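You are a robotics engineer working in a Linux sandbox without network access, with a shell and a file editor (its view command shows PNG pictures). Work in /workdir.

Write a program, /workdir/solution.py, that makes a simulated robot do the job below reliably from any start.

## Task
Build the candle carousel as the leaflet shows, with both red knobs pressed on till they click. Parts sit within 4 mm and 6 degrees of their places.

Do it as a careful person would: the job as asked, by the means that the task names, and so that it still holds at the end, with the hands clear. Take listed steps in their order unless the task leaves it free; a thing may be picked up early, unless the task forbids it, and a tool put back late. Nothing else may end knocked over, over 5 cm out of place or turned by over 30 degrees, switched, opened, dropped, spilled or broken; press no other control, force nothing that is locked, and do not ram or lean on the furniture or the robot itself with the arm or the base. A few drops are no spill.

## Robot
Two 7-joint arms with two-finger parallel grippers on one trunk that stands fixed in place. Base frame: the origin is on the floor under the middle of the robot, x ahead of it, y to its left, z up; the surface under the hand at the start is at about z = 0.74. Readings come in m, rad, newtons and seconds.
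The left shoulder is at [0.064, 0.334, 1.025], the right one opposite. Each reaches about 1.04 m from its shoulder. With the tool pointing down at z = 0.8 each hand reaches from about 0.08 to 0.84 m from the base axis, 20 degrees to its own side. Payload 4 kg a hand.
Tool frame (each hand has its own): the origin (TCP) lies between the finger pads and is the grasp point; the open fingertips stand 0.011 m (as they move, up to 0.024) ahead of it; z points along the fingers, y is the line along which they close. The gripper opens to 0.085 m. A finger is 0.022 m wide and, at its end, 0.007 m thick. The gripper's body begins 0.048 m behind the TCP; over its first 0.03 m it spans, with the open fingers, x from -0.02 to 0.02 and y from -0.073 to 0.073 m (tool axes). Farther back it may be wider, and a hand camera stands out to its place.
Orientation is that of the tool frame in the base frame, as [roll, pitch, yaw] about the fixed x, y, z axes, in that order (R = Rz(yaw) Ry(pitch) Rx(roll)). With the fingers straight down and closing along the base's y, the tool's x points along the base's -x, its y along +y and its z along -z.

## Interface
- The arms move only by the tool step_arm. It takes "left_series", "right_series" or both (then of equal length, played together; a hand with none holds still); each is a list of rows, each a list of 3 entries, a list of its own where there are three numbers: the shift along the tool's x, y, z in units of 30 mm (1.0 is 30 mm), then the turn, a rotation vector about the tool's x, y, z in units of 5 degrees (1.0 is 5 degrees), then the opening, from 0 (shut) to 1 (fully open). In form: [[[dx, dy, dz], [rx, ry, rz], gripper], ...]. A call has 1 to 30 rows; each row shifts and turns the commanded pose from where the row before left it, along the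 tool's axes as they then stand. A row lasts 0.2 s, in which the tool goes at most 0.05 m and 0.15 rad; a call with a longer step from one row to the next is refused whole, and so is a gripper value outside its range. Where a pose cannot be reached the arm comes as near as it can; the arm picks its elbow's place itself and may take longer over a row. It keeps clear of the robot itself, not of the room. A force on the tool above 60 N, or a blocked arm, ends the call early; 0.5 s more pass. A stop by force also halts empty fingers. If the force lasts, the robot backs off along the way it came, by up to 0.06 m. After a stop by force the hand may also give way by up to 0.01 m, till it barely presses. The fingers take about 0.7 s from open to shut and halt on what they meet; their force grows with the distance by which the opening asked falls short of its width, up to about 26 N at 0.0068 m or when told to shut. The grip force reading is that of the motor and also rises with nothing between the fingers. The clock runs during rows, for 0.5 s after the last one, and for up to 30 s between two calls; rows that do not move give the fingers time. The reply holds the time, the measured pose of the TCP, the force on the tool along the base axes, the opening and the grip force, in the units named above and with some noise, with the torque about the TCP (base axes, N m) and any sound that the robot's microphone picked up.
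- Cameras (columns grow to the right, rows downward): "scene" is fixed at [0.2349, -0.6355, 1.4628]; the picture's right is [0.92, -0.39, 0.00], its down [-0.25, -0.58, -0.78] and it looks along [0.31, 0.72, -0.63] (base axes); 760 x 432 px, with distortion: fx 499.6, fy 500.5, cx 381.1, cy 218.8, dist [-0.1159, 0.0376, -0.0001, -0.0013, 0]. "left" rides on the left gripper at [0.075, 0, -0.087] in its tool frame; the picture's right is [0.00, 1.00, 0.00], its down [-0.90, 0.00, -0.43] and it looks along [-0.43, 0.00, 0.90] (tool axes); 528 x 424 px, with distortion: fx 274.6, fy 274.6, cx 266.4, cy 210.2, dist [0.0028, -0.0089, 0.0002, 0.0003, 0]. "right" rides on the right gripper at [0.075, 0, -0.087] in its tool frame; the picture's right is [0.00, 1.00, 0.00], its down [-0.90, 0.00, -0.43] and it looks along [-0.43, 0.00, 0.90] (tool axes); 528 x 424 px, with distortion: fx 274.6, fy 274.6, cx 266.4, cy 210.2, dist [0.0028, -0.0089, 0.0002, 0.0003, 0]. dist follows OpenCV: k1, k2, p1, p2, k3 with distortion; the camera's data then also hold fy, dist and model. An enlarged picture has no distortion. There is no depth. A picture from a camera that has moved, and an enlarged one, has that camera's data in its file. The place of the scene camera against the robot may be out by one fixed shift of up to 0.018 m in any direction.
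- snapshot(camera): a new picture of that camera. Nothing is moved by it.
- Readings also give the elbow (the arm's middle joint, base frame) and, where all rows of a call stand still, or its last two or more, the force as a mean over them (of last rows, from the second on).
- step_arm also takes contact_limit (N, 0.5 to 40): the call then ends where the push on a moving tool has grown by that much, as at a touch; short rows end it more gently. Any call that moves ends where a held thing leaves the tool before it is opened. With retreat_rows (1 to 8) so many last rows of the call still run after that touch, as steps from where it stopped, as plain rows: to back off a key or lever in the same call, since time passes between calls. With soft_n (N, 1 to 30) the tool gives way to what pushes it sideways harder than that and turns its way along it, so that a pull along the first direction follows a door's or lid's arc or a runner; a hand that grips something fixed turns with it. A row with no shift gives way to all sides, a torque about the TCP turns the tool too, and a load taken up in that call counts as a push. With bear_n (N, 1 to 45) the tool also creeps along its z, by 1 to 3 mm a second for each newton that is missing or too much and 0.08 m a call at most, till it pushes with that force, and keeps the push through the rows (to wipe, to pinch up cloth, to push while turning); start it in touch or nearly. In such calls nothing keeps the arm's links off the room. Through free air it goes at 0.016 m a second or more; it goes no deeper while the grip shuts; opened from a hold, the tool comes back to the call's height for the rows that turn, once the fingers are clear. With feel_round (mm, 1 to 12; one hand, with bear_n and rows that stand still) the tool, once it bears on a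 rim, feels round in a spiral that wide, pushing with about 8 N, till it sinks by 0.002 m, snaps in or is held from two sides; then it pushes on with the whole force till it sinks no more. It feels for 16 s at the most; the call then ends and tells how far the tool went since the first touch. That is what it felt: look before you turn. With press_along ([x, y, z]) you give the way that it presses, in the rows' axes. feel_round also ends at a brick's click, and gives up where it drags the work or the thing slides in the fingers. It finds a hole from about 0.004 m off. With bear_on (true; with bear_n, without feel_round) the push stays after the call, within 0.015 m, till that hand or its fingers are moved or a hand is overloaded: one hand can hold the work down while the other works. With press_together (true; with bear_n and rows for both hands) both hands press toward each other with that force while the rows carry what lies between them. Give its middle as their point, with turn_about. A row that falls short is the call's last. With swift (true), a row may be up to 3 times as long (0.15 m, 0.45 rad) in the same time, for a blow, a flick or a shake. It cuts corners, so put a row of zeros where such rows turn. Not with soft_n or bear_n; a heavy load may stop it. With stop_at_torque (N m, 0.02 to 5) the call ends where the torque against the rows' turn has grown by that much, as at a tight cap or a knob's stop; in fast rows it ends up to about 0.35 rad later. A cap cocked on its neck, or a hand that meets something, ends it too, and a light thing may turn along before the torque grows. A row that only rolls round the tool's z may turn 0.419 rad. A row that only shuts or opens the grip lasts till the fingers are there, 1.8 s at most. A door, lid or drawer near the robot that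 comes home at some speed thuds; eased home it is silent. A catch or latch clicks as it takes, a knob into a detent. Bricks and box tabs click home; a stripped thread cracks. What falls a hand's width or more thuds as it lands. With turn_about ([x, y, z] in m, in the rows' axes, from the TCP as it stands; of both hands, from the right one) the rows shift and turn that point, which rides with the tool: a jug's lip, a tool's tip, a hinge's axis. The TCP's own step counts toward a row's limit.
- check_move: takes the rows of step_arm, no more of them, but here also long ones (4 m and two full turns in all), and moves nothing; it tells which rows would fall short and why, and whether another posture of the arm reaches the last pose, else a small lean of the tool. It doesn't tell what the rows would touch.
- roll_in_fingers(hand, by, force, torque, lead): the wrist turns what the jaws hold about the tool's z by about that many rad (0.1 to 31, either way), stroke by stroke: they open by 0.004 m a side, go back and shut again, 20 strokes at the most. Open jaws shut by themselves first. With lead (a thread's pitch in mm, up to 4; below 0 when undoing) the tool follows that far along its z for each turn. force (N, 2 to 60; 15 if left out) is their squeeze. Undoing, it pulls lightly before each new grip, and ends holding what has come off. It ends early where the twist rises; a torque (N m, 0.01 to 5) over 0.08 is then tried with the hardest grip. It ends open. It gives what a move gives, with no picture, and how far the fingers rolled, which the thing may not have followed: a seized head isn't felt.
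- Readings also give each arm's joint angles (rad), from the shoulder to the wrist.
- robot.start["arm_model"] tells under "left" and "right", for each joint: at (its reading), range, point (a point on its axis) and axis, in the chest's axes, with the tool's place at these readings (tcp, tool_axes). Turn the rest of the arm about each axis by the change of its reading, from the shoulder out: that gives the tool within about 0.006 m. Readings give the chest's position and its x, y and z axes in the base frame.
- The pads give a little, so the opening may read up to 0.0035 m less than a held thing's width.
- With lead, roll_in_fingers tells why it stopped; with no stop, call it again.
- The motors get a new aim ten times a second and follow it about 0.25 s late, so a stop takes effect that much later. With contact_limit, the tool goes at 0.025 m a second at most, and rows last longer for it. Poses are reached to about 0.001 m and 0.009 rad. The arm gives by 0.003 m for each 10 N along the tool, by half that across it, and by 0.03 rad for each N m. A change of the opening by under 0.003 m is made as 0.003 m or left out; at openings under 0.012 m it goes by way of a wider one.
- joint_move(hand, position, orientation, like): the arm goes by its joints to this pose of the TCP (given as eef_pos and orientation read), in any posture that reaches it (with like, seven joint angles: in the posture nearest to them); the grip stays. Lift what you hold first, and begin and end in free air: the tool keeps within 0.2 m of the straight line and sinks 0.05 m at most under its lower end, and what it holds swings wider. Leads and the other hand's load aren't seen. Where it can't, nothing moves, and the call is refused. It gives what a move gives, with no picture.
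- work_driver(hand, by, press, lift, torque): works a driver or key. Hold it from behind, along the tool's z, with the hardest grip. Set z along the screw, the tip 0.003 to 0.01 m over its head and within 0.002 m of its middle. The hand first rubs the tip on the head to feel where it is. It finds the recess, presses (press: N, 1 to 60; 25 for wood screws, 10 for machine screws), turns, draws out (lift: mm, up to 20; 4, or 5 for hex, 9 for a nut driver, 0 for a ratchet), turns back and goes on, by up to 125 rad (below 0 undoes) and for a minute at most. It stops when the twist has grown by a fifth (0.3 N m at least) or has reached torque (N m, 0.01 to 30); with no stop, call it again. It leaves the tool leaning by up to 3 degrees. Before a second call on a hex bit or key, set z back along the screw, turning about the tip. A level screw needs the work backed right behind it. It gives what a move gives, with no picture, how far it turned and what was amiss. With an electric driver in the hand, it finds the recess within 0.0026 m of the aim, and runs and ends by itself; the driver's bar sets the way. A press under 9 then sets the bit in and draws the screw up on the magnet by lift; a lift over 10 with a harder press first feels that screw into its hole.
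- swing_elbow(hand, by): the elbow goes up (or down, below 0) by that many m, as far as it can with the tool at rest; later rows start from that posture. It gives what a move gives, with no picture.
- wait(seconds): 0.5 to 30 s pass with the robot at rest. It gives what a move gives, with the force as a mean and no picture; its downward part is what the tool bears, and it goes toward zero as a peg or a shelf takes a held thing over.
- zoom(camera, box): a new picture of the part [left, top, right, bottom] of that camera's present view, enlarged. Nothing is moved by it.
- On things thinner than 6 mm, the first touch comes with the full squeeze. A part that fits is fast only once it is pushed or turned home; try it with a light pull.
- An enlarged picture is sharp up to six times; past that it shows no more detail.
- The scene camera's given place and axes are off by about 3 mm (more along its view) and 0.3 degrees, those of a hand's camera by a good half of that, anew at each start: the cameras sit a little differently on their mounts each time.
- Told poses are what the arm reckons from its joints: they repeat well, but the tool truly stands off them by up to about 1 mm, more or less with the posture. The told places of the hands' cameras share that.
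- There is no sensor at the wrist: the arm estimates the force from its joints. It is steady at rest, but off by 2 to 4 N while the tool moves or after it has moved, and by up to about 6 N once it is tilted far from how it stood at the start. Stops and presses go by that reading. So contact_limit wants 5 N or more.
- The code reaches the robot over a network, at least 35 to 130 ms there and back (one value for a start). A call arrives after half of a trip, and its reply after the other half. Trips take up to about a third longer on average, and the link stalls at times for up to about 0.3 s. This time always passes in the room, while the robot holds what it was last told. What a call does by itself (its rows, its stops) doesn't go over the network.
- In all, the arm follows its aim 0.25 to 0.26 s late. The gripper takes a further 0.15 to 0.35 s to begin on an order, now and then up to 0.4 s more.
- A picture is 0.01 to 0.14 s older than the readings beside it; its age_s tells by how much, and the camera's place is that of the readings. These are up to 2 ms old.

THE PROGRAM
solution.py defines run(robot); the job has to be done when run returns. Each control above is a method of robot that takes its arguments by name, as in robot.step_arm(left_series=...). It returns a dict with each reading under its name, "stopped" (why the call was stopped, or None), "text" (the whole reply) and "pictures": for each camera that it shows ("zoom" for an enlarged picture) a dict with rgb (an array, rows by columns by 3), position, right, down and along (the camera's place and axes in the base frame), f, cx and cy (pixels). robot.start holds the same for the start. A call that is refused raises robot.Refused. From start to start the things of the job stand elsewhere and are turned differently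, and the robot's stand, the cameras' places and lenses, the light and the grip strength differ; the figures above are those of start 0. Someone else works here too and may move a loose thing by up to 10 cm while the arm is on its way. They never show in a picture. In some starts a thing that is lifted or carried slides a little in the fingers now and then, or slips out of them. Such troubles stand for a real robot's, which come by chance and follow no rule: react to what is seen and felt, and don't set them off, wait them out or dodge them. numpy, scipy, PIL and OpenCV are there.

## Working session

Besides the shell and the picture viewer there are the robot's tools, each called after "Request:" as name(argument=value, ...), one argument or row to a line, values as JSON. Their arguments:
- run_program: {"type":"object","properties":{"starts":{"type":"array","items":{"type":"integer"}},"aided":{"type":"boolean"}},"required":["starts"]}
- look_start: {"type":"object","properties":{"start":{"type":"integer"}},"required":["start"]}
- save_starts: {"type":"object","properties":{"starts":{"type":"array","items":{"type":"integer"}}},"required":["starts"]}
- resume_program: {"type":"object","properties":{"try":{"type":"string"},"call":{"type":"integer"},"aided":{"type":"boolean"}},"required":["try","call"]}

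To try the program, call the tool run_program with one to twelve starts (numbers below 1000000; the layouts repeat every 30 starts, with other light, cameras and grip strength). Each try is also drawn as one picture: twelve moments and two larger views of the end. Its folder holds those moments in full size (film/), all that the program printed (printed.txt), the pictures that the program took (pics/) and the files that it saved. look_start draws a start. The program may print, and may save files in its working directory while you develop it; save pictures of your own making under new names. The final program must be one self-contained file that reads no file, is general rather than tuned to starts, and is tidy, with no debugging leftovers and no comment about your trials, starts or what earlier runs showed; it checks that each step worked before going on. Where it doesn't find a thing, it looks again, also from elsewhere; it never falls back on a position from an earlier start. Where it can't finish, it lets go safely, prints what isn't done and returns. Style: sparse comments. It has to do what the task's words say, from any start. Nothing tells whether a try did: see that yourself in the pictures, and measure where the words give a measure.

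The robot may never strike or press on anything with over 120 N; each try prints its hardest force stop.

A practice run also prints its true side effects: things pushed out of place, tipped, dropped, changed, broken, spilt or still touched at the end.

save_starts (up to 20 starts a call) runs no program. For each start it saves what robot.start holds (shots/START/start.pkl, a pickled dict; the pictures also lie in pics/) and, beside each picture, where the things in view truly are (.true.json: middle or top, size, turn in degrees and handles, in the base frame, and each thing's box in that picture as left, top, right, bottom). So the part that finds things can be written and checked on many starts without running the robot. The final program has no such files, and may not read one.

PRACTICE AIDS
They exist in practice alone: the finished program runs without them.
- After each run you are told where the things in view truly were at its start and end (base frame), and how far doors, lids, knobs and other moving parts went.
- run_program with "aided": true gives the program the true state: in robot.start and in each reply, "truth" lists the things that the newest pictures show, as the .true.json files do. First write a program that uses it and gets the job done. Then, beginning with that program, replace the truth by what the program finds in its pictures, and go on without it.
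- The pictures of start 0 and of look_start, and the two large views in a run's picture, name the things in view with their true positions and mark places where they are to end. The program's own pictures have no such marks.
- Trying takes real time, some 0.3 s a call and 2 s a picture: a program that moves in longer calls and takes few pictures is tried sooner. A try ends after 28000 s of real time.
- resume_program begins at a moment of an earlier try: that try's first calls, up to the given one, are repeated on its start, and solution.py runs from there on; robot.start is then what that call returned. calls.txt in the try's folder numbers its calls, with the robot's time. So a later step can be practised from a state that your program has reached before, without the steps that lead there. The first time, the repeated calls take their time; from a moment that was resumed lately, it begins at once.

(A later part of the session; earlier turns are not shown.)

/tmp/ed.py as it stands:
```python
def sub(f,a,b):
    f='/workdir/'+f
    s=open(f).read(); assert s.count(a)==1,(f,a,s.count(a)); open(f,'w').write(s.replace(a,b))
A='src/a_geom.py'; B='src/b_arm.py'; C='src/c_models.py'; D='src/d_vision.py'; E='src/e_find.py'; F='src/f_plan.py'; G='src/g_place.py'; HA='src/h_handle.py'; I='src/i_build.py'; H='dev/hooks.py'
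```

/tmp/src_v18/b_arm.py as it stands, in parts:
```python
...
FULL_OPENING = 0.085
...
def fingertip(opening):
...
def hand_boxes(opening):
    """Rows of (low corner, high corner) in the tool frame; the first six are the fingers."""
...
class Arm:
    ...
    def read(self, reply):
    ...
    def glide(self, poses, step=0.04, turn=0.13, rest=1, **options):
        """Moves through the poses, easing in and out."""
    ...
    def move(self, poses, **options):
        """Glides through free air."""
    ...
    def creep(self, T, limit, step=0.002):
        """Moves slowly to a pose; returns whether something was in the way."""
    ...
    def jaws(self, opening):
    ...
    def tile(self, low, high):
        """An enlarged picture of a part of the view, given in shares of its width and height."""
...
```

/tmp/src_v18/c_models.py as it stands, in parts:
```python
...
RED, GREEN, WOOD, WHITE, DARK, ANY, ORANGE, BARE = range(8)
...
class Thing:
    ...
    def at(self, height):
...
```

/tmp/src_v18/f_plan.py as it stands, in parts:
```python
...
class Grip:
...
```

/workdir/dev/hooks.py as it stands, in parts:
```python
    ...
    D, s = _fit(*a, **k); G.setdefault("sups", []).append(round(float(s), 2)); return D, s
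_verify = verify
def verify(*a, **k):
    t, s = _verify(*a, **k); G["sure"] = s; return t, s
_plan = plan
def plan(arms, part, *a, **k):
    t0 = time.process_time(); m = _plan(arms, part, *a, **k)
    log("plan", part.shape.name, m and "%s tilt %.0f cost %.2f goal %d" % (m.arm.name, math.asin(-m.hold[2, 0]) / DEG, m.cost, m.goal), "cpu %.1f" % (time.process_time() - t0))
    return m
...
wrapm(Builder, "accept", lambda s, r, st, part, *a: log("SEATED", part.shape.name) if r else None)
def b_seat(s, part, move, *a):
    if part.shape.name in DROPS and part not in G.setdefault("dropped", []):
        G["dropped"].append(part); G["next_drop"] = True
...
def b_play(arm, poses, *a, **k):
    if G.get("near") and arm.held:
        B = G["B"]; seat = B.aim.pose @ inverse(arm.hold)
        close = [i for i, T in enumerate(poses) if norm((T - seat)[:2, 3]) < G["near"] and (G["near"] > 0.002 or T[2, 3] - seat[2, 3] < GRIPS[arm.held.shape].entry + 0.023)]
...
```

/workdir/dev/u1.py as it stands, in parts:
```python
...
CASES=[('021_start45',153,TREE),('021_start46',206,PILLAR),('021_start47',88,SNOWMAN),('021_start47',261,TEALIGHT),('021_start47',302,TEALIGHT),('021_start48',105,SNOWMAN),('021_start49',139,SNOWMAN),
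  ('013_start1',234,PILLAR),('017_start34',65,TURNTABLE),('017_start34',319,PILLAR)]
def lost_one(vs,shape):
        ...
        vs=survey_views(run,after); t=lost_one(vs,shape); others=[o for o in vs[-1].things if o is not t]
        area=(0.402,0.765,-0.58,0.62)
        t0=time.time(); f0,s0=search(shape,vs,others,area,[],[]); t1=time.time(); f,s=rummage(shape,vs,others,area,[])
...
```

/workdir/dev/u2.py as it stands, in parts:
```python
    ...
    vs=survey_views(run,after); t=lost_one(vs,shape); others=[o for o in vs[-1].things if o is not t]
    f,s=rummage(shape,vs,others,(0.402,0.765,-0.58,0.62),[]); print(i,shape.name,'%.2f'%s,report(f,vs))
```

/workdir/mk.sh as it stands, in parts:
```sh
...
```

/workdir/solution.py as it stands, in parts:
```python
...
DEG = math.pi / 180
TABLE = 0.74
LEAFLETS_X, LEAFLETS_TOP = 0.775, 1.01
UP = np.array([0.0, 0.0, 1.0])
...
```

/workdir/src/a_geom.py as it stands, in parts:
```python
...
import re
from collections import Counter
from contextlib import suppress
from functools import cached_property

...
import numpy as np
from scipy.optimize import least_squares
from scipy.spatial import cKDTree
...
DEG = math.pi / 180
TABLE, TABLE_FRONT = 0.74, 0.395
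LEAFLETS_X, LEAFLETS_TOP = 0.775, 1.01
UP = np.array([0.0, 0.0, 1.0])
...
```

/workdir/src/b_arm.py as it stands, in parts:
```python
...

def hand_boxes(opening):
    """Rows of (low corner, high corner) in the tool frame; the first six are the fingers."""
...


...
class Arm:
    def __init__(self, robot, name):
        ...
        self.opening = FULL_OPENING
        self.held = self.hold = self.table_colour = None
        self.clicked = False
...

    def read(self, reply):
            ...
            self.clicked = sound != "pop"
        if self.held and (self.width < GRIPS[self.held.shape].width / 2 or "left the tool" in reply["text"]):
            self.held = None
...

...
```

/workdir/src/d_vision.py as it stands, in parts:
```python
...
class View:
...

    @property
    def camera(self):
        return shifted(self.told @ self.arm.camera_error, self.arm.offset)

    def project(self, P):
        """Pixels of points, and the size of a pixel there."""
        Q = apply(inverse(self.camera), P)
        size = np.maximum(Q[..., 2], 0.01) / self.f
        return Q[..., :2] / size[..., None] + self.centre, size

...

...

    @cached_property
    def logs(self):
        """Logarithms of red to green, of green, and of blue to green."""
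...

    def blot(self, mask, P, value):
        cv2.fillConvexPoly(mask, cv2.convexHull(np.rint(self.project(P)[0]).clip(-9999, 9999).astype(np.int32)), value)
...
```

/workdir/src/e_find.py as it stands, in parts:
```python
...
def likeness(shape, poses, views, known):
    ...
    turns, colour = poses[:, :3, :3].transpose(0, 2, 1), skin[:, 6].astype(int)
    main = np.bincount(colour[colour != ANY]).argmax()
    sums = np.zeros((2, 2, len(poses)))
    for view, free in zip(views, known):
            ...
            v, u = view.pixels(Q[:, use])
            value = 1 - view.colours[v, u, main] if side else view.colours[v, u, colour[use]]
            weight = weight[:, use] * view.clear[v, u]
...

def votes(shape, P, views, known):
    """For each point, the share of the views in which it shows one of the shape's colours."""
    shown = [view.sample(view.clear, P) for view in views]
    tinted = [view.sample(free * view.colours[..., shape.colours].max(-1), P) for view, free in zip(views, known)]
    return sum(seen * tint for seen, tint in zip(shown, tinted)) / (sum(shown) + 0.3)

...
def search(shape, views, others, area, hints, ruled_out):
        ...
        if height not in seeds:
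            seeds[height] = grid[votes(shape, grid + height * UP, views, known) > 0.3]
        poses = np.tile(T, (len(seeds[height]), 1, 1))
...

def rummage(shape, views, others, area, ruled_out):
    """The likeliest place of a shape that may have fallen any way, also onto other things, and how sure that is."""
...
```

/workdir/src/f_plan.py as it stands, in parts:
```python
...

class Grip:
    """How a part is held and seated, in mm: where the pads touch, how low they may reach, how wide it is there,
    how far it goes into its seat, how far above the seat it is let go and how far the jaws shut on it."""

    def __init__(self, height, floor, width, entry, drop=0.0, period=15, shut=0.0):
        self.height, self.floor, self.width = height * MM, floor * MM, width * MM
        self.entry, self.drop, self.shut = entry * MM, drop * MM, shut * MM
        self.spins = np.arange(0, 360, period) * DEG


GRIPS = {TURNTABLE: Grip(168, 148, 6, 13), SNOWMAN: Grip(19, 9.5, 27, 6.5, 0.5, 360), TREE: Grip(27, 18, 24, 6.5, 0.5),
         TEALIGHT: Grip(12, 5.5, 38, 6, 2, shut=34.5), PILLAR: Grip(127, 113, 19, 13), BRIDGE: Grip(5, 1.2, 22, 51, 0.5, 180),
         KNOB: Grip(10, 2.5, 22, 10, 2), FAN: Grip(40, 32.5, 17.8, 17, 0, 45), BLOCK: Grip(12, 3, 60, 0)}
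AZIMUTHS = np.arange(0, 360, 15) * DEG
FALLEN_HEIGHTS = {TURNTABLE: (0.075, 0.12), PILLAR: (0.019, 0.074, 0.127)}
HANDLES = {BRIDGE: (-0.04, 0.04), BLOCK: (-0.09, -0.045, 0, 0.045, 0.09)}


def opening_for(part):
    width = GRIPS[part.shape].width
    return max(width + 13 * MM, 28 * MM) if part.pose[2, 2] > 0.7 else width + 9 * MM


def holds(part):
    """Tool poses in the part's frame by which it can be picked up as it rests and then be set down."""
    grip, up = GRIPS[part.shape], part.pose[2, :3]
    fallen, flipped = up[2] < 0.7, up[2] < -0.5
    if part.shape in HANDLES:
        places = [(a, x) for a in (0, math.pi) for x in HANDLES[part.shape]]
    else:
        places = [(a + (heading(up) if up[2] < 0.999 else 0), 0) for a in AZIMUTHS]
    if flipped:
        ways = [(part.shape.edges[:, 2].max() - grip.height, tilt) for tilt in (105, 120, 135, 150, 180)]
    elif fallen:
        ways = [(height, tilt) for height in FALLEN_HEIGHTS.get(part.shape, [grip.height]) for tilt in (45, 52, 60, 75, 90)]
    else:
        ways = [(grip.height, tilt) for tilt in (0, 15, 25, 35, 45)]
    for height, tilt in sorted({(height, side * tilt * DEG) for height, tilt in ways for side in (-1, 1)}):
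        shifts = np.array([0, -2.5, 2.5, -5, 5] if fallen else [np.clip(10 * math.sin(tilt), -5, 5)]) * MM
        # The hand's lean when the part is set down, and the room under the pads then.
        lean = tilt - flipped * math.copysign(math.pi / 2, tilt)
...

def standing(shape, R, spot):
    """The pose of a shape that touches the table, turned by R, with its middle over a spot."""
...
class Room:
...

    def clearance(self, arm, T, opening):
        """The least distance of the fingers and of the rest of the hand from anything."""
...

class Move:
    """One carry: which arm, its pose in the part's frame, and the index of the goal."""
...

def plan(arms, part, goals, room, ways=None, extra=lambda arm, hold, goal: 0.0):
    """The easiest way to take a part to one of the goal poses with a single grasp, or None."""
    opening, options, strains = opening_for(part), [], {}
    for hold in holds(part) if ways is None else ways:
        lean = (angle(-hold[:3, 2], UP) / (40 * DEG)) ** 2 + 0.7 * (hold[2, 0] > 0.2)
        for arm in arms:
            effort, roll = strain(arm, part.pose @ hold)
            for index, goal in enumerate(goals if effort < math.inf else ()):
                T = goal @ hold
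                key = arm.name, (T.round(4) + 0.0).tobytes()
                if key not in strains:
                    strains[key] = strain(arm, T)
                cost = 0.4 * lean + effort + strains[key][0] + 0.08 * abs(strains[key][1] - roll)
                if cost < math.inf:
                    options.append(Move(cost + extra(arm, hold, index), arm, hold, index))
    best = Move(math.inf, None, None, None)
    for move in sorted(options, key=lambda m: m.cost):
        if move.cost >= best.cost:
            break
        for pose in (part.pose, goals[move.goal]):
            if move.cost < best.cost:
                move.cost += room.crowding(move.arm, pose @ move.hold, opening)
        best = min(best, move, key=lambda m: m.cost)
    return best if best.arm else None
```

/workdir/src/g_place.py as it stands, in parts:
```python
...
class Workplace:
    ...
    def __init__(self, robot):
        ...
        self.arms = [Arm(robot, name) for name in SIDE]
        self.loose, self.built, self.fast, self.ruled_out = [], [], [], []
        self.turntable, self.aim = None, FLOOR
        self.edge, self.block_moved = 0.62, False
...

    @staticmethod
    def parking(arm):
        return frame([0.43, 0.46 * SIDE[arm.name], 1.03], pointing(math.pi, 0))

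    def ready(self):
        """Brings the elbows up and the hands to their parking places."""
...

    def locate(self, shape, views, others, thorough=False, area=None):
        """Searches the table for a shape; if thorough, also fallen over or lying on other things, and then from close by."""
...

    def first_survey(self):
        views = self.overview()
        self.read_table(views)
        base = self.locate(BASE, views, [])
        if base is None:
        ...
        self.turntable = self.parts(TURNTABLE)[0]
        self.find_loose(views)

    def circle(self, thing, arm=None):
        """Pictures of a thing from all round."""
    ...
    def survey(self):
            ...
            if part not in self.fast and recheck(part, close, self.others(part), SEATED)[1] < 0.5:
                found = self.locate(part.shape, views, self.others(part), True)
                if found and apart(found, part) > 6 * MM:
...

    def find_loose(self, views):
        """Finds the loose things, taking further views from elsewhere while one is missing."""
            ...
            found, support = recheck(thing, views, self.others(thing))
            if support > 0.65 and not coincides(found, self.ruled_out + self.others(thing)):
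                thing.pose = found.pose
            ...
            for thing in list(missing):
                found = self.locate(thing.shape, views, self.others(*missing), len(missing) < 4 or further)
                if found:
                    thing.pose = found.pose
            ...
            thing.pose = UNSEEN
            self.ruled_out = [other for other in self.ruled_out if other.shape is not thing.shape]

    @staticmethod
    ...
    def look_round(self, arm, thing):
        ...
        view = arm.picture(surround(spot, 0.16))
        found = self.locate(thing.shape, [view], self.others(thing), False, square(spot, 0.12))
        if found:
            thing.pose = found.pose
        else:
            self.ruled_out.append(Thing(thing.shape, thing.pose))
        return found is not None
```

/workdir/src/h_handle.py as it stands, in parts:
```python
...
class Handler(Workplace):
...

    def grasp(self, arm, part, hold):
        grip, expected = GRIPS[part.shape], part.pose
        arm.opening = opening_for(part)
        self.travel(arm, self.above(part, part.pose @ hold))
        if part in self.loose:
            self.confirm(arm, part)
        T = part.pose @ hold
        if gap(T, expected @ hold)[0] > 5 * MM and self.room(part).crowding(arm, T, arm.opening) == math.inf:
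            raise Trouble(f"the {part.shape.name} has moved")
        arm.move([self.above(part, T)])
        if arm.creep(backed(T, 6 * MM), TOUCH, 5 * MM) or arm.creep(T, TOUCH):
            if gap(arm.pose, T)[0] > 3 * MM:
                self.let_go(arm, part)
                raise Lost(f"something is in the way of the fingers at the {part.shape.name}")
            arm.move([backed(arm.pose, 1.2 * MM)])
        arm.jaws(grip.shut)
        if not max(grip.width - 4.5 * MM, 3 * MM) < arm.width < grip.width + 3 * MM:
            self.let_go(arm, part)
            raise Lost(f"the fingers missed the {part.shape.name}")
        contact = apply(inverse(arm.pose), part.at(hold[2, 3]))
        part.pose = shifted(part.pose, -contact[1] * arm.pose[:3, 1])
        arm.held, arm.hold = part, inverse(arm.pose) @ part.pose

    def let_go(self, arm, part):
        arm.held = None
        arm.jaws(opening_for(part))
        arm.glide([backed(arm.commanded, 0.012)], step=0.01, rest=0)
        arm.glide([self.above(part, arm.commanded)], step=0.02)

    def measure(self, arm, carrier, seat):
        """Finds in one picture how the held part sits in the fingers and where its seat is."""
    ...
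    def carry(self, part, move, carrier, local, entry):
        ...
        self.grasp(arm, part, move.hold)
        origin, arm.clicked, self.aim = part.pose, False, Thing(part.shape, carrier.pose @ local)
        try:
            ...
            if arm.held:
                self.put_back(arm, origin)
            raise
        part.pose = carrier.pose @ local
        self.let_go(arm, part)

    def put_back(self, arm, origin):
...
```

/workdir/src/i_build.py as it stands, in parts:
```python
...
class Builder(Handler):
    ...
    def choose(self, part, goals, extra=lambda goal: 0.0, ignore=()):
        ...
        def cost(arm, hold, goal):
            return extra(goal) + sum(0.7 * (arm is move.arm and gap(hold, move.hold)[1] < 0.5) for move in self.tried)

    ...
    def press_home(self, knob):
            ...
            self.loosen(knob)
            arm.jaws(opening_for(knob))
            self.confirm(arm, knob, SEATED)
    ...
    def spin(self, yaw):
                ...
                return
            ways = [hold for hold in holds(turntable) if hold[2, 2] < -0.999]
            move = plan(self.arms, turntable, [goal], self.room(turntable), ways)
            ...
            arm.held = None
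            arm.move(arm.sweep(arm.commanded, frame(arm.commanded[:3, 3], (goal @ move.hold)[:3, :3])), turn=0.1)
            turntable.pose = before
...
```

View /workdir/pics/a.png

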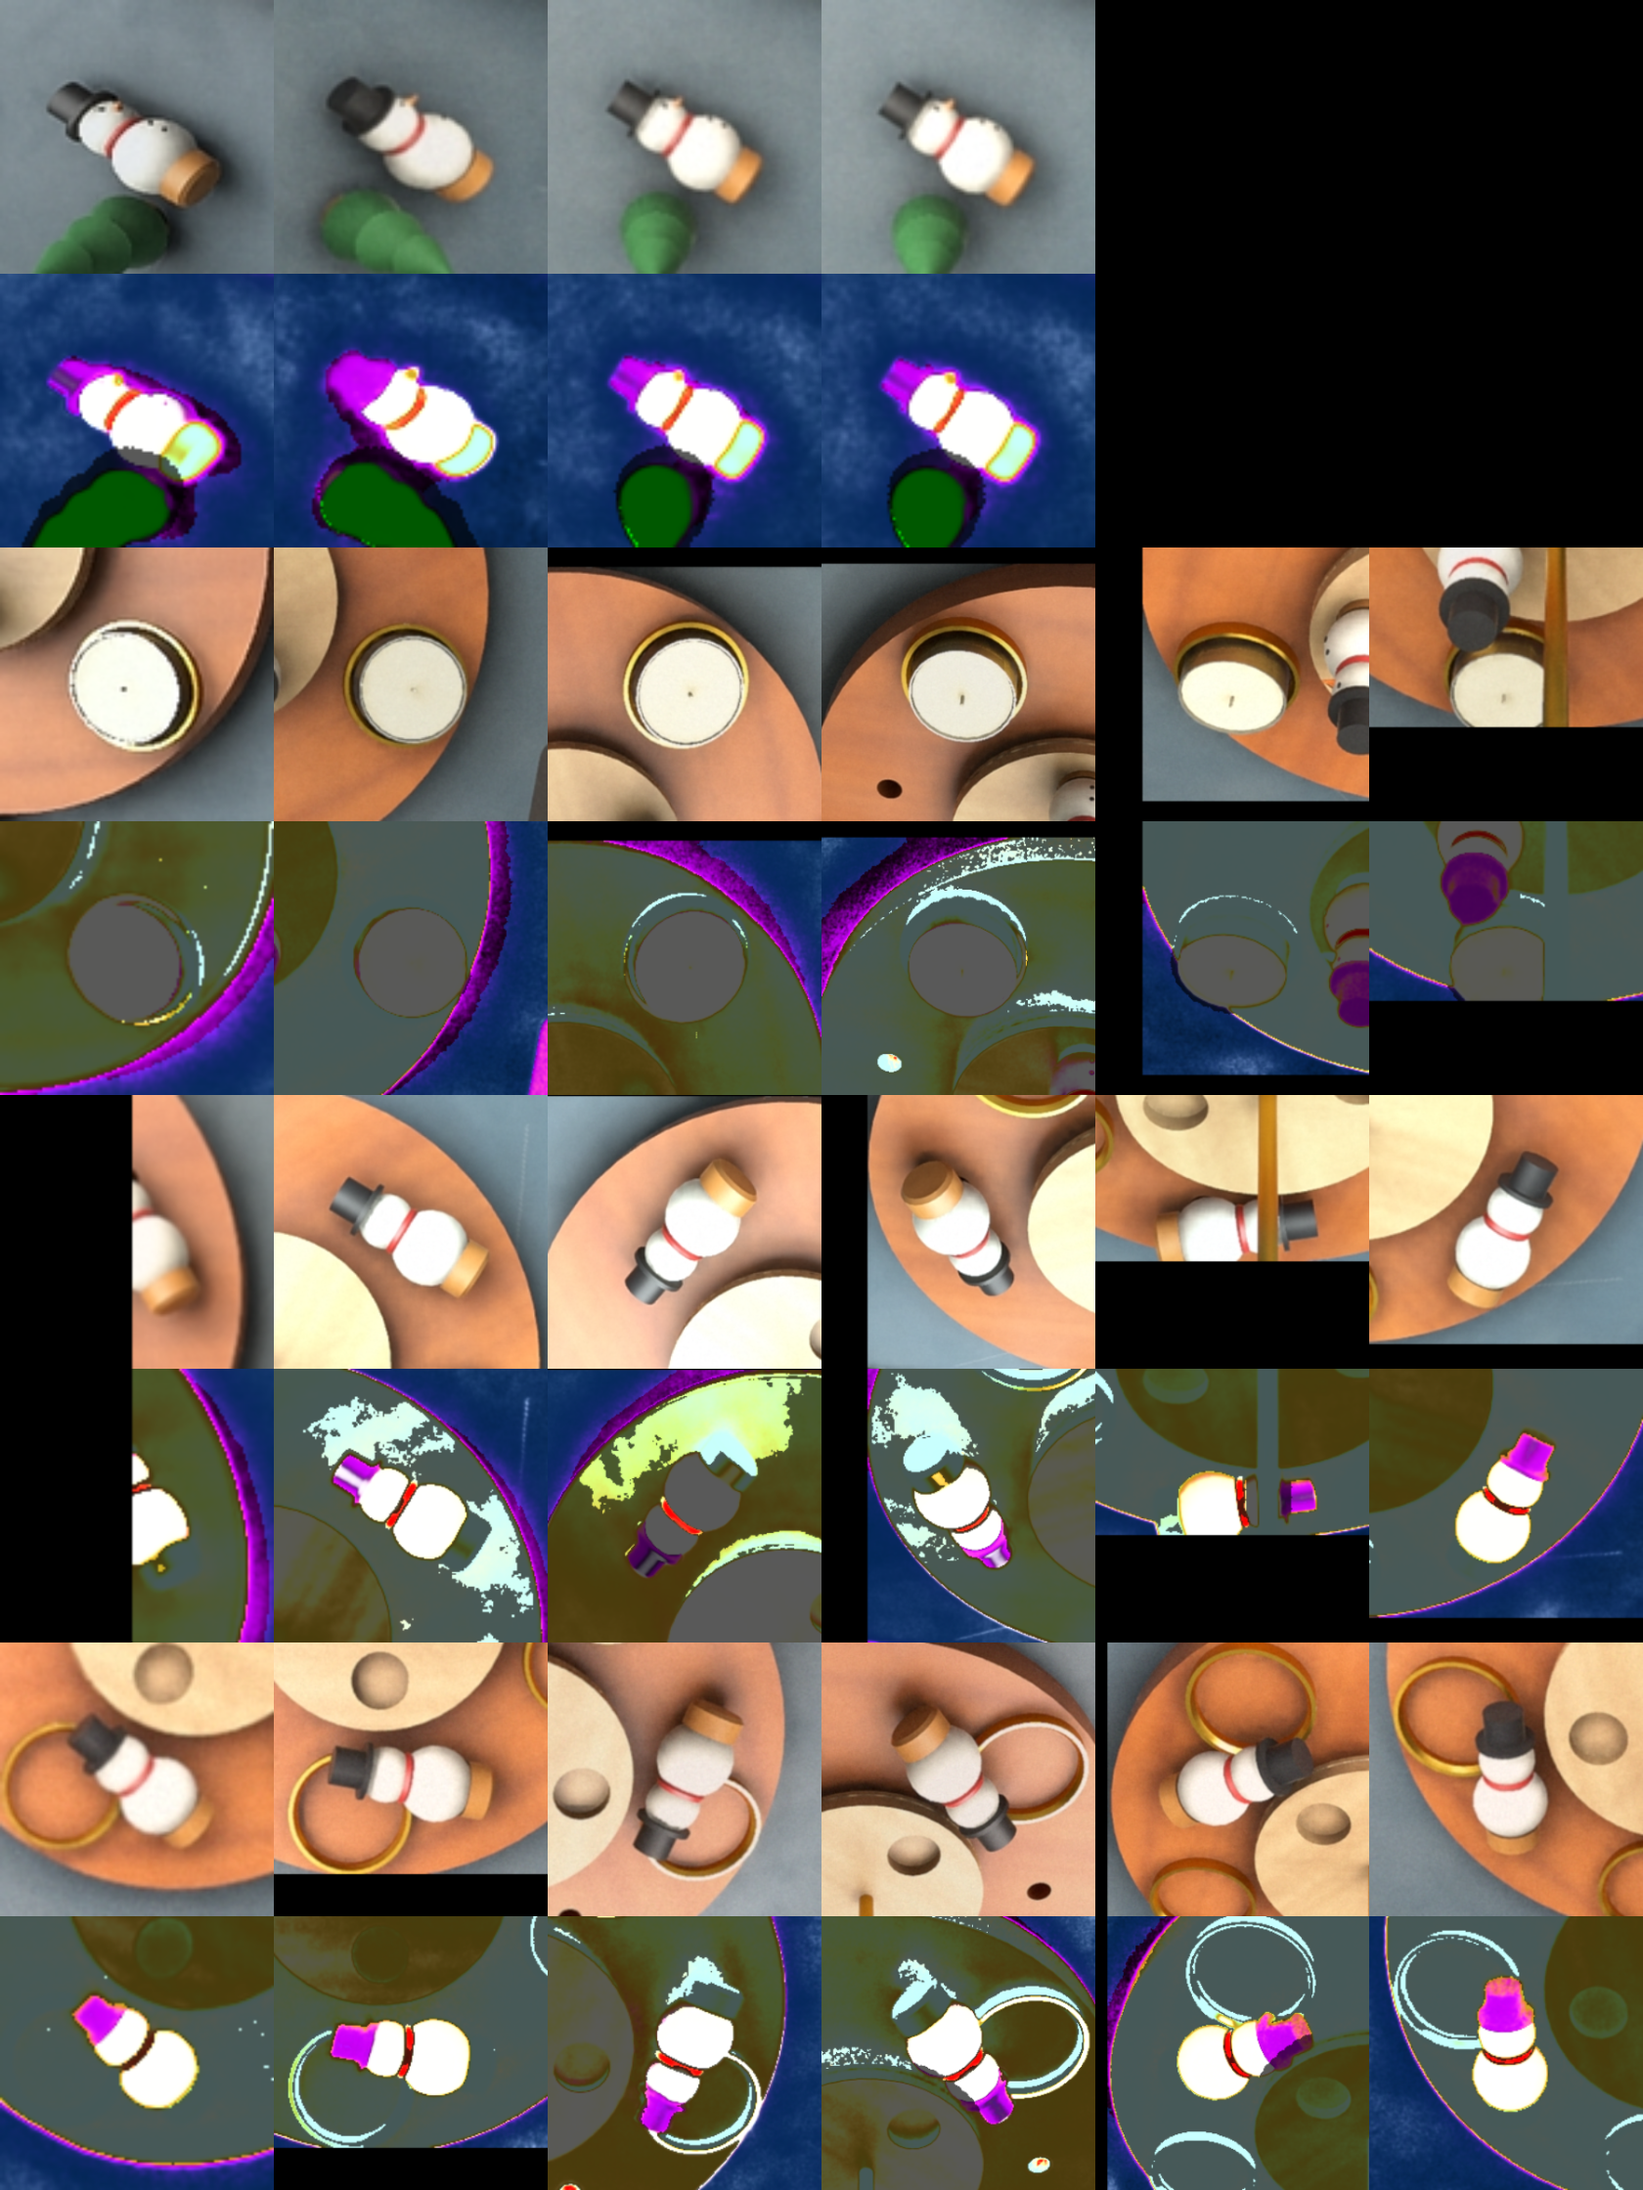

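```bash
cd /workdir; cat > /tmp/e4.py <<'EOF'
from ed import *
s = open('/workdir/' + E).read()
a = s.index("def rummage(")
s = s[:a] + '''def tumble(shape, seeds, weight, views, known):
    """Scores and poses, turned any way, in which a shape covers some of the seeds and matches the colours in the views."""
    random, skin = np.random.default_rng(0), shape.skin[shape.skin[:, 6] == shape.colour, :3]
    turns = Rotation.from_quat(random.normal(size=(1500, 4)))
    middles = random.choice(seeds, 1500, p=weight / weight.sum()) + turns.apply(shape.middle * UP - random.choice(skin, 1500))
    for scale in (1, 0.7, 0.5, 0.35, 0.25, 0.15, 0.1):
        poses = np.tile(np.eye(4), (len(middles), 1, 1))
        poses[:, :3, :3], poses[:, :3, 3] = turns.as_matrix(), middles - turns.apply(shape.middle * UP)
        sunk = TABLE - poses[:, 2, 3] - (poses[:, 2, :3] @ shape.edges[::7, :3].T).min(1)
        scores = likeness(shape, poses, views, known) * expit((6 * MM - sunk) / (2 * MM))
        order = np.argsort(-scores)
        # The best pose of each direction is kept, so that a good one is not crowded out by its mirror image.
        best = order[np.sort(np.unique((poses[order, :3, 2] * 1.3).round(), axis=0, return_index=True)[1])[:12]]
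        parents, spread = np.tile(best, 40), scale * (np.arange(40 * len(best)) >= len(best))[:, None]
        middles = middles[parents] + 9 * MM * spread * random.normal(size=(len(parents), 3))
        turns = Rotation.from_rotvec(20 * DEG * spread * random.normal(size=(len(parents), 3))) * turns[parents]
    return list(zip(scores[best], poses[best]))


def rummage(shape, views, others, area, ruled_out):
    """The likeliest place of a shape that may have fallen any way, also onto other things, and how sure that is."""
    known = [unclaimed(view, others) for view in views]
    seeds = np.moveaxis(np.mgrid[area[0]:area[1]:6 * MM, area[2]:area[3]:6 * MM, TABLE + 6 * MM:TABLE + 0.18:6 * MM], 0, -1)
    propped = cKDTree(np.vstack([other.points for other in others])).query(seeds, distance_upper_bound=0.025)[0] < 1
    weight = (propped | (seeds[..., 2] < TABLE + 0.035)) * votes([shape.colour], seeds, views, known, 1.0) ** 3 + 1e-9
    for thing in (other for other in ruled_out if other.shape is shape):
        weight[np.linalg.norm(seeds - thing.middle, axis=-1) < 0.03] = 1e-9
    best = None, 0.0
    for _ in range(4):
        spot = seeds.reshape(-1, 3)[uniform_filter(weight, 3).argmax()]
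        near = np.linalg.norm(seeds - spot, axis=-1) < 0.02 + shape.middle
        found = likeliest(shape, tumble(shape, seeds[near], weight[near], views, known)[:6], views, others, known, ruled_out, TUMBLED)
        best, weight[near] = max(best, found, key=lambda f: f[1]), 1e-9
        if best[1] > 0.5:
            break
    return best
'''
open('/workdir/' + E, 'w').write(s)
sub(E, '''def votes(shape, P, views, known):
    """For each point, the share of the views in which it shows one of the shape's colours."""''', '''def votes(colours, P, views, known, doubt):
    """For each point, the share of the views in which it shows one of the colours."""''')
sub(E, "view.colours[..., shape.colours].max(-1), P)", "view.colours[..., colours].max(-1), P)")
sub(E, "/ (sum(shown) + 0.3)", "/ (sum(shown) + doubt)")
sub(E, "votes(shape, grid + height * UP, views, known) > 0.3", "votes(shape.colours, grid + height * UP, views, known, 0.3) > 0.3")
sub(E, '''    main = np.bincount(colour[colour != ANY]).argmax()
''', '')
sub(E, "view.colours[v, u, main]", "view.colours[v, u, shape.colour]")
sub(C, '''    @property
    def colours(self):
        return [colour for colour in range(ANY) if colour in self.skin[:, 6]]
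''', '''    @property
    def colours(self):
        return [colour for colour in range(ANY) if colour in self.skin[:, 6]]

    @cached_property
    def colour(self):
        return max(self.colours, key=self.skin[:, 6].tolist().count)
''')
sub(A, "from scipy.optimize", "from scipy.ndimage import uniform_filter\nfrom scipy.optimize")
s = open('/workdir/' + D).read()
a, b = s.index("    @cached_property\n    def over_table"), s.index("    def blot(self")
open('/workdir/' + D, 'w').write(s[:a] + s[b:])
sub(A, "TABLE, TABLE_FRONT = 0.74, 0.395\n", "TABLE = 0.74\n")
EOF
PYTHONPATH=/tmp python3 /tmp/e4.py; cd dev; python3 - <<'EOF'
s=open('u1.py').read()
s=s.replace("area=(0.402,0.765,-0.58,0.62)","area=area_of(vs)")
s=s.replace("CASES=[","def area_of(vs):\n    W=Workplace.__new__(Workplace); ov=[v for v in vs if v.tag=='overview']; W.arms=[]; W.read_table(ov); return (0.402,0.765,W.edge-1.2,W.edge)\nCASES=[")
s=s.replace("('017_start34',319,PILLAR)]","('017_start34',319,PILLAR),('017_start35',63,TURNTABLE),('017_start37',63,TURNTABLE),('017_start37',356,KNOB)]")
open('u1.py','w').write(s)
s=open('u2.py').read(); open('u2.py','w').write(s.replace("(0.402,0.765,-0.58,0.62)","area_of(vs)"))
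EOF
python3 -c "
from kv import *
print([(s.name,s.colour) for s in SH.values()])"; OMP_NUM_THREADS=1 python3 u1.py
```

```text
[('base', 2), ('turntable', 2), ('bridge', 2), ('tree', 1), ('snowman', 3), ('tealight', 3), ('pillar', 2), ('knob', 0), ('fan', 2), ('block', 2)]
0 021_start45 tree 13 search 0.12 rummage 0.40 [476. 148. 760.] lean 130 az -160 | err [ 0.8  0.1 -0. ] tilt 129 1 6s
1 021_start46 pillar 13 search 0.12 rummage 0.44 [582.   9. 774.] lean 95 az -134 | err [ 0.  -0.4 -0.5] tilt 95 3 22s
2 021_start47 snowman 13 search 0.16 rummage 0.58 [476. 139. 751.] lean 94 az 56 | err [-0.3  2.2 -0.8] tilt 95 5 4s
3 021_start47 tealight 13 search 0.38 rummage 0.70 [577.  17. 767.] lean 4 az -122 | err [ 0.4  2.1 -0.9] tilt 0 3 4s
4 021_start47 tealight 13 search 0.25 rummage 0.58 [523. 105. 757.] lean 46 az 166 | err [ 1.   1.4 -0.9] tilt 43 3 4s
5 021_start48 snowman 13 search 0.25 rummage 0.48 [638. -47. 772.] lean 95 az 29 | err [ 0.3  1.6 -0.2] tilt 95 4 12s
6 021_start49 snowman 13 search 0.18 rummage 0.55 [557.  65. 774.] lean 82 az 51 | err [ 1.1  0.3 -0. ] tilt 82 5 7s
7 013_start1 pillar 8 search 0.10 rummage 0.79 [ 506. -304.  748.] lean 91 az 173 | err [ 1.2  0.2 -1.5] tilt 90 2 1s
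8 017_start34 turntable 8 search 0.76 rummage 0.75 [ 414. -126.  826.] lean 21 az 115 | err [ 0.4  2.7 -1.2] tilt 21 2 2s
9 017_start34 pillar 8 search 0.17 rummage 0.80 [ 428. -316.  748.] lean 91 az -161 | err [0.3 2.1 0.4] tilt 91 3 2s
10 017_start35 turntable 8 search 0.60 rummage 0.59 [609. -59. 839.] lean 0 az -66 | err [ 1.6  4.6 -1.4] tilt 0 2 4s
11 017_start37 turntable 8 search 0.71 rummage 0.59 [ 649. -518.  842.] lean 1 az 123 | err [1.1 1.2 9.8] tilt 0 1 3s
12 017_start37 knob 8 search 0.78 rummage 0.79 [ 507. -438.  749.] lean 67 az -156 | err [ 0.4 -1.2 -1.8] tilt 79 0 2s
```

```bash
cd /workdir; cat > /tmp/e5.py <<'EOF'
from ed import *
def between(f, a, b, new):
    s = open('/workdir/' + f).read(); i, j = s.index(a), (s.index(b) if b else len(s)); assert i < j
    open('/workdir/' + f, 'w').write(s[:i] + new + s[j:])
# ---- workplace
between(G, "    def locate(", "    def first_survey(", '''    def locate(self, shape, views, others, area=None, fallen=False):
        """Searches for a shape as it is laid out or, if it may have fallen, in any pose. Returns it and how sure that is."""
        area = area or (0.402, LEAFLETS_X - 0.01, self.edge - TABLE_WIDTH, self.edge)
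        hints = [frame(apply(block.pose, [x, 0, BLOCK_TOP - SOCKET]))
                 for block in others if block.shape is BLOCK for x in BLOCK_HOLES.get(shape, ())]
        laid = search(shape, views, others, area, hints, self.ruled_out)
        tumbled = rummage(shape, views, others, area, self.ruled_out) if fallen else laid
        return tumbled if tumbled[1] > laid[1] + 0.05 else laid

    def spot(self, shape, views, others, area=None):
        found, sure = self.locate(shape, views, others, area)
        return found if sure > SURE_FROM_AFAR.get(shape, SURE) else None

    def hunt(self, shape, views, others):
        """Follows a few leads to a part that may have fallen, and checks each from close by."""
        for _ in range(3):
            lead = self.locate(shape, views, others, fallen=True)[0]
            if lead is None:
                break
            found, sure = self.locate(shape, self.circle(lead), others, square(lead.middle, 0.06), True)
            if sure > SURE:
                return found
            self.ruled_out.append(lead)
        return None

''')
s = open('/workdir/' + G).read()
s = s.replace("self.locate(BASE, views, [])", "self.spot(BASE, views, [])")
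open('/workdir/' + G, 'w').write(s)
sub(G, "        self.find_loose(views)\n\n    def circle", "        self.find_loose(views, False)\n\n    def circle")
sub(G, "        self.find_loose(views)\n        for part", "        self.find_loose(views, True)\n        for part")
sub(G, "found = self.locate(part.shape, views, self.others(part), True)", "found = self.hunt(part.shape, views, self.others(part))")
sub(G, "def find_loose(self, views):", "def find_loose(self, views, after_mishap):")
sub(G, '''not coincides(found, self.ruled_out + self.others(thing)):''', '''not coincides(found, self.others(thing)):''')
sub(G, '''                found = self.locate(thing.shape, views, self.others(*missing), len(missing) < 4 or further)
''', '''                find = self.hunt if (after_mishap or further) and thing.shape is not BLOCK else self.spot
                found = find(thing.shape, views, self.others(*missing))
''')
sub(G, '''            self.ruled_out = [other for other in self.ruled_out if other.shape is not thing.shape]
''', '''        self.ruled_out = []
''')
sub(G, '''        found = self.locate(thing.shape, [view], self.others(thing), False, square(spot, 0.12))
        if found:
            thing.pose = found.pose
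        else:
            self.ruled_out.append(Thing(thing.shape, thing.pose))
''', '''        found = self.spot(thing.shape, [view], self.others(thing), square(spot, 0.12))
        thing.pose = found.pose if found else UNSEEN
''')
sub(G, "self.turntable, self.aim = None, FLOOR", "self.turntable = None")
sub(HA, "origin, arm.clicked, self.aim = part.pose, False, Thing(part.shape, carrier.pose @ local)", "origin, arm.clicked = part.pose, False")
sub(HA, '''                self.put_back(arm, origin)
            raise
''', '''                self.put_back(arm, origin)
            else:
                part.pose = UNSEEN
            raise
''')
# ---- planning
between(F, "class Grip:", "def standing(", '''class Grip:
    """How a part is held and seated, in mm: where the pads touch, how low they may reach, how wide it is there,
    how far it goes into its seat, how far above the seat it is let go and how far the jaws aim inside its width."""

    def __init__(self, height, floor, width, entry, drop=0.0, period=15, squeeze=85.0):
        self.height, self.floor, self.width = height * MM, floor * MM, width * MM
        self.entry, self.drop, self.squeeze = entry * MM, drop * MM, squeeze * MM
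        self.spins = np.arange(0, 360, period) * DEG


GRIPS = {TURNTABLE: Grip(168, 148, 6, 13), SNOWMAN: Grip(19, 9.5, 27, 6.5, 0.5, 360), TREE: Grip(27, 18, 24, 6.5, 0.5),
         TEALIGHT: Grip(12, 5.5, 38, 6, 2, squeeze=3.5), PILLAR: Grip(127, 113, 19, 13), BRIDGE: Grip(5, 1.2, 22, 51, 0.5, 180),
         KNOB: Grip(10, 2.5, 22, 10, 2), FAN: Grip(40, 32.5, 17.8, 17, 0, 45), BLOCK: Grip(12, 3, 60, 0)}
AZIMUTHS = np.arange(0, 360, 15) * DEG
HANDLES = {BRIDGE: (-0.04, 0.04), BLOCK: (-0.09, -0.045, 0, 0.045, 0.09)}
# Heights and widths (mm) at which a fallen part can be pinched.
PINCHES = {TURNTABLE: [(75, 6), (120, 6)], SNOWMAN: [(19, 27), (40, 21)], TREE: [(27, 24), (13, 29)], TEALIGHT: [(9, 37.5)],
           PILLAR: [(19, 19), (74, 16), (127, 19)], KNOB: [(10, 22)]}
Hold = namedtuple("Hold", "pose width opening cost")
Move = namedtuple("Move", "cost arm hold goal")


def has_fallen(part):
    return part.shape in PINCHES and part.pose[2, 2] < (0.7 if part.shape is TURNTABLE else 0.9)


def is_down(part):
    """Whether a part has fallen over and can be stood up on the table."""
    return has_fallen(part) and part.shape not in (TURNTABLE, PILLAR)


def headroom(height, opening, rise):
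    """How far the fingertips may pass a point at a height above a floor; rise: the upward share of the tool's axes."""
    return (height - 1.2 * MM - 11 * MM * abs(rise[0]) - (opening / 2 + 7 * MM) * abs(rise[1])) / -rise[2]


def holds(part):
    """The holds, with tool poses in the part's frame, by which it can be picked up as it rests and then be seated."""
    grip, up = GRIPS[part.shape], part.pose[2, :3]
    opening = max(grip.width + 13 * MM, 28 * MM)
    if part.shape in HANDLES:
        places = [(a, x) for a in (0, math.pi) for x in HANDLES[part.shape]]
    else:
        places = [(a + (heading(up) if up[2] < 0.999 else 0), 0) for a in AZIMUTHS]
    for tilt in np.array([-45, -35, -25, -15, 0, 15, 25, 35, 45]) * DEG:
        shift = np.clip(10 * math.sin(tilt), -5, 5) * MM
        seated = (grip.height - grip.floor - 11 * MM * abs(math.sin(tilt)) + shift * math.sin(tilt)) / math.cos(tilt)
        for azimuth, x in places:
            R, contact = pointing(azimuth, tilt), np.array([x, 0, grip.height])
            rise = up @ R
            if rise[2] < -0.6 and abs(rise[1]) < 0.6:
                depth = min(headroom(apply(part.pose, contact)[2] - TABLE - shift * rise[0], opening, rise), seated, 18 * MM)
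                if depth > 2 * MM:
                    yield Hold(frame(contact - R @ [shift, 0, fingertip(grip.width) - depth], R), grip.width, opening, 0.0)


def pinches(part):
    """The holds on a fallen part: across its axis at several heights, or end to end."""
    up, floor, length = part.pose[2, :3], max(TABLE, part.points[:, 2].min()), part.shape.edges[:, 2].max()
    ways = [(height * MM, width * MM, pointing(0, tilt * DEG), shift * MM, 0.0) for height, width in PINCHES[part.shape]
            for tilt in range(-180, 180, 15) for shift in (-4, 0, 4)]
    if length < 0.07:
        ways += [(length / 2, length, pointing(0, math.pi / 2) @ rot_z(side * math.pi / 2), 0, 0.5) for side in (-1, 1)]
    for height, width, axes, shift, cost in ways:
        for R in (rot_z(heading(up) + azimuth) @ axes for azimuth in AZIMUTHS):
            rise, opening = up @ R, width + 9 * MM
            if rise[2] < -0.6 and abs(rise[1]) < 0.52:
                most = min(headroom(part.at(height)[2] - floor - shift * rise[0], opening, rise), 12 * MM)
                for depth in [most] * int(most > 2 * MM) + [3 * MM] * int(most > 5 * MM):
                    yield Hold(frame(height * UP - R @ [shift, 0, fingertip(width) - depth], R), width, opening,
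                               cost + abs(rise[1]) + 0.1 * abs(shift) / MM + 2 * MM / depth)


def attitudes(part, righted):
    """Ways to set a part down: much as it rests now or, if righted, a step nearer to upright."""
    shape, up = part.shape, part.pose[2, :3]
    if shape is PILLAR or (has_fallen(part) and up[2] < (-0.5 if righted else 0.7)):
        R = rot_y(LYING[shape] * DEG) @ rot_z(math.pi - heading(up))
    elif shape is TURNTABLE:
        R = part.pose[:3, :3]
    else:
        return [rot_z(a - math.pi / 2) for a in (AZIMUTHS if righted else GRIPS[shape].spins)]
    return [rot_z(a) @ R for a in AZIMUTHS[::2]]


''')
sub(A, "from collections import Counter", "from collections import Counter, namedtuple")
between(F, "class Move:", None, '''def plan(arms, part, goals, room, ways=None, extra=lambda arm, hold, goal: 0.0):
    """The easiest way to take a part to one of the goal poses with a single grasp, or None."""
    options, efforts = [], {}
    for hold in (pinches if has_fallen(part) else holds)(part) if ways is None else ways:
        for arm in arms:
            effort, roll = strain(arm, part.pose @ hold.pose)
            if effort < math.inf and room.above_table(part.pose @ hold.pose, hold.opening):
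                for index, T in enumerate(np.array(goals) @ hold.pose):
                    key = arm.name, (T.round(4) + 0.0).tobytes()
                    if key not in efforts:
                        efforts[key] = strain(arm, T) if room.above_table(T, hold.opening) else (math.inf, 0)
                    if efforts[key][0] < math.inf:
                        lean = (math.acos(min(1, -T[2, 2])) / (40 * DEG)) ** 2 + 0.7 * (T[2, 0] > 0.2)
                        cost = hold.cost + 0.4 * lean + effort + efforts[key][0] + 0.08 * abs(efforts[key][1] - roll)
                        options.append(Move(cost + extra(arm, hold, index), arm, hold, index))
    best = Move(math.inf, None, None, None)
    for cost, arm, hold, index in sorted(options, key=lambda move: move.cost):
        for pose in (part.pose, goals[index]):
            if cost < best.cost:
                cost += room.crowding(arm, pose @ hold.pose, hold.opening)
        if cost < best.cost:
            best = Move(cost, arm, hold, index)
    return best if best.arm else None
''')
sub(F, '''    def clearance(self''', '''    @staticmethod
    def above_table(T, opening):
        return (hand_boxes(opening) * T[2, :3]).min(1).sum(1).min() + T[2, 3] > TABLE + 0.8 * MM

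    def clearance(self''')
sub(B, "def hand_boxes(opening):", "@lru_cache(64)\ndef hand_boxes(opening):")
sub(A, "from functools import cached_property", "from functools import cached_property, lru_cache")
sub(B, "self.held = self.hold = self.table_colour = None", "self.held = self.hold = self.grip = self.table_colour = None")
sub(B, "self.width < GRIPS[self.held.shape].width / 2", "self.width < self.grip.width / 2")
# ---- handling
between(HA, "    def grasp(", "    def measure(", '''    def grasp(self, arm, part, hold):
        expected = part.pose @ hold.pose
        arm.grip, arm.opening = hold, hold.opening
        self.travel(arm, self.above(part, expected))
        if part in self.loose:
            self.confirm(arm, part)
        T = part.pose @ hold.pose
        if gap(T, expected)[0] > 5 * MM and self.room(part).crowding(arm, T, arm.opening) == math.inf:
            raise Trouble(f"the {part.shape.name} has moved")
        arm.move([self.above(part, T)])
        if arm.creep(backed(T, 6 * MM), TOUCH, 5 * MM) or arm.creep(T, TOUCH):
            if gap(arm.pose, T)[0] > 3 * MM:
                self.let_go(arm, part)
                raise Lost(f"something is in the way of the fingers at the {part.shape.name}")
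            arm.move([backed(arm.pose, 1.2 * MM)])
        arm.jaws(max(0.0, hold.width - GRIPS[part.shape].squeeze))
        if not max(hold.width - 4.5 * MM, 3 * MM) < arm.width < hold.width + 3 * MM:
            self.let_go(arm, part)
            raise Lost(f"the fingers missed the {part.shape.name}")
        contact = apply(inverse(arm.pose), part.at(hold.pose[2, 3]))
        part.pose = shifted(part.pose, -contact[1] * arm.pose[:3, 1])
        arm.held, arm.hold = part, inverse(arm.pose) @ part.pose

    def let_go(self, arm, part):
        arm.held = None
        arm.jaws(arm.grip.opening)
        arm.glide([backed(arm.commanded, 0.012)], step=0.01, rest=0)
        arm.glide([self.above(part, arm.commanded)], step=0.02)

''')
sub(I, "gap(hold, move.hold)[1] < 0.5", "gap(hold.pose, move.hold.pose)[1] < 0.5")
sub(I, "arm.jaws(opening_for(knob))", "arm.jaws(FULL_OPENING)")
sub(I, "if hold[2, 2] < -0.999]", "if hold.pose[2, 2] < -0.999]")
sub(I, "(goal @ move.hold)[:3, :3]", "(goal @ move.hold.pose)[:3, :3]")
# ---- hooks
sub(H, "math.asin(-m.hold[2, 0]) / DEG, m.cost, m.goal)", "math.asin(-m.hold.pose[2, 0]) / DEG, m.cost, m.goal) + ' w%.0f' % (m.hold.width * 1000)")
sub(H, '''B = G["B"]; seat = B.aim.pose @ inverse(arm.hold)''', '''seat = G["aim"] @ inverse(arm.hold)''')
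sub(H, '''def b_seat(s, part, move, *a):
''', '''def b_seat(s, part, move, carrier, local):
    G["aim"] = carrier.pose @ local
''')
sub(H, '''_verify = verify
def verify(*a, **k):
    t, s = _verify(*a, **k); G["sure"] = s; return t, s
''', '''wrapm(Workplace, "locate", lambda s, r, st, shape, views, others, area=None, fallen=False: log("  locate", shape.name, len(views), "sure %.2f" % r[1], r[0] and (r[0].middle * 1000, vs_truth(r[0]))) if fallen else None)
''')
EOF
PYTHONPATH=/tmp python3 /tmp/e5.py; ./mk.sh; grep -n "opening_for\|\.shut" src/*.py; cat dev/r1.py | head -30
```

```text
from kv import *
class Rb: pass
def arms_of(s):
    st=pickle.load(open(f'/workdir/shots/{s}/start.pkl','rb')); rb=Rb(); rb.start=st
    return [Arm(rb,h) for h in('left','right')]
if __name__=='__main__':
    arms=arms_of(14)
    v=views('013_start14',{195})[0]
    for t in v.things: print(t.shape.name,t.pose[:3,3]*1000,heading(t.pose[:3,0])/DEG)
    tree=[t for t in v.things if t.shape is TREE][0]
    room=Room([t for t in v.things if t is not tree],0.6)
    for hold in holds(tree):
        T=tree.pose@hold
        for arm in arms:
            e=strain(arm,T)[0]
            if e<math.inf: print(arm.name,'az %.0f tilt %.0f'%(heading(-T[:3,0])/DEG,math.asin(-hold[2,0])/DEG),'%.2f'%e,[np.round(np.array(room.clearance(arm,backed(T,h),GRIPS[TREE].opening))*1000) for h in (0,0.02,0.05,0.09)])
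    show([draw(x,sc=2) for x in views('013_start14',{56,194,195,191})],2,900)
```

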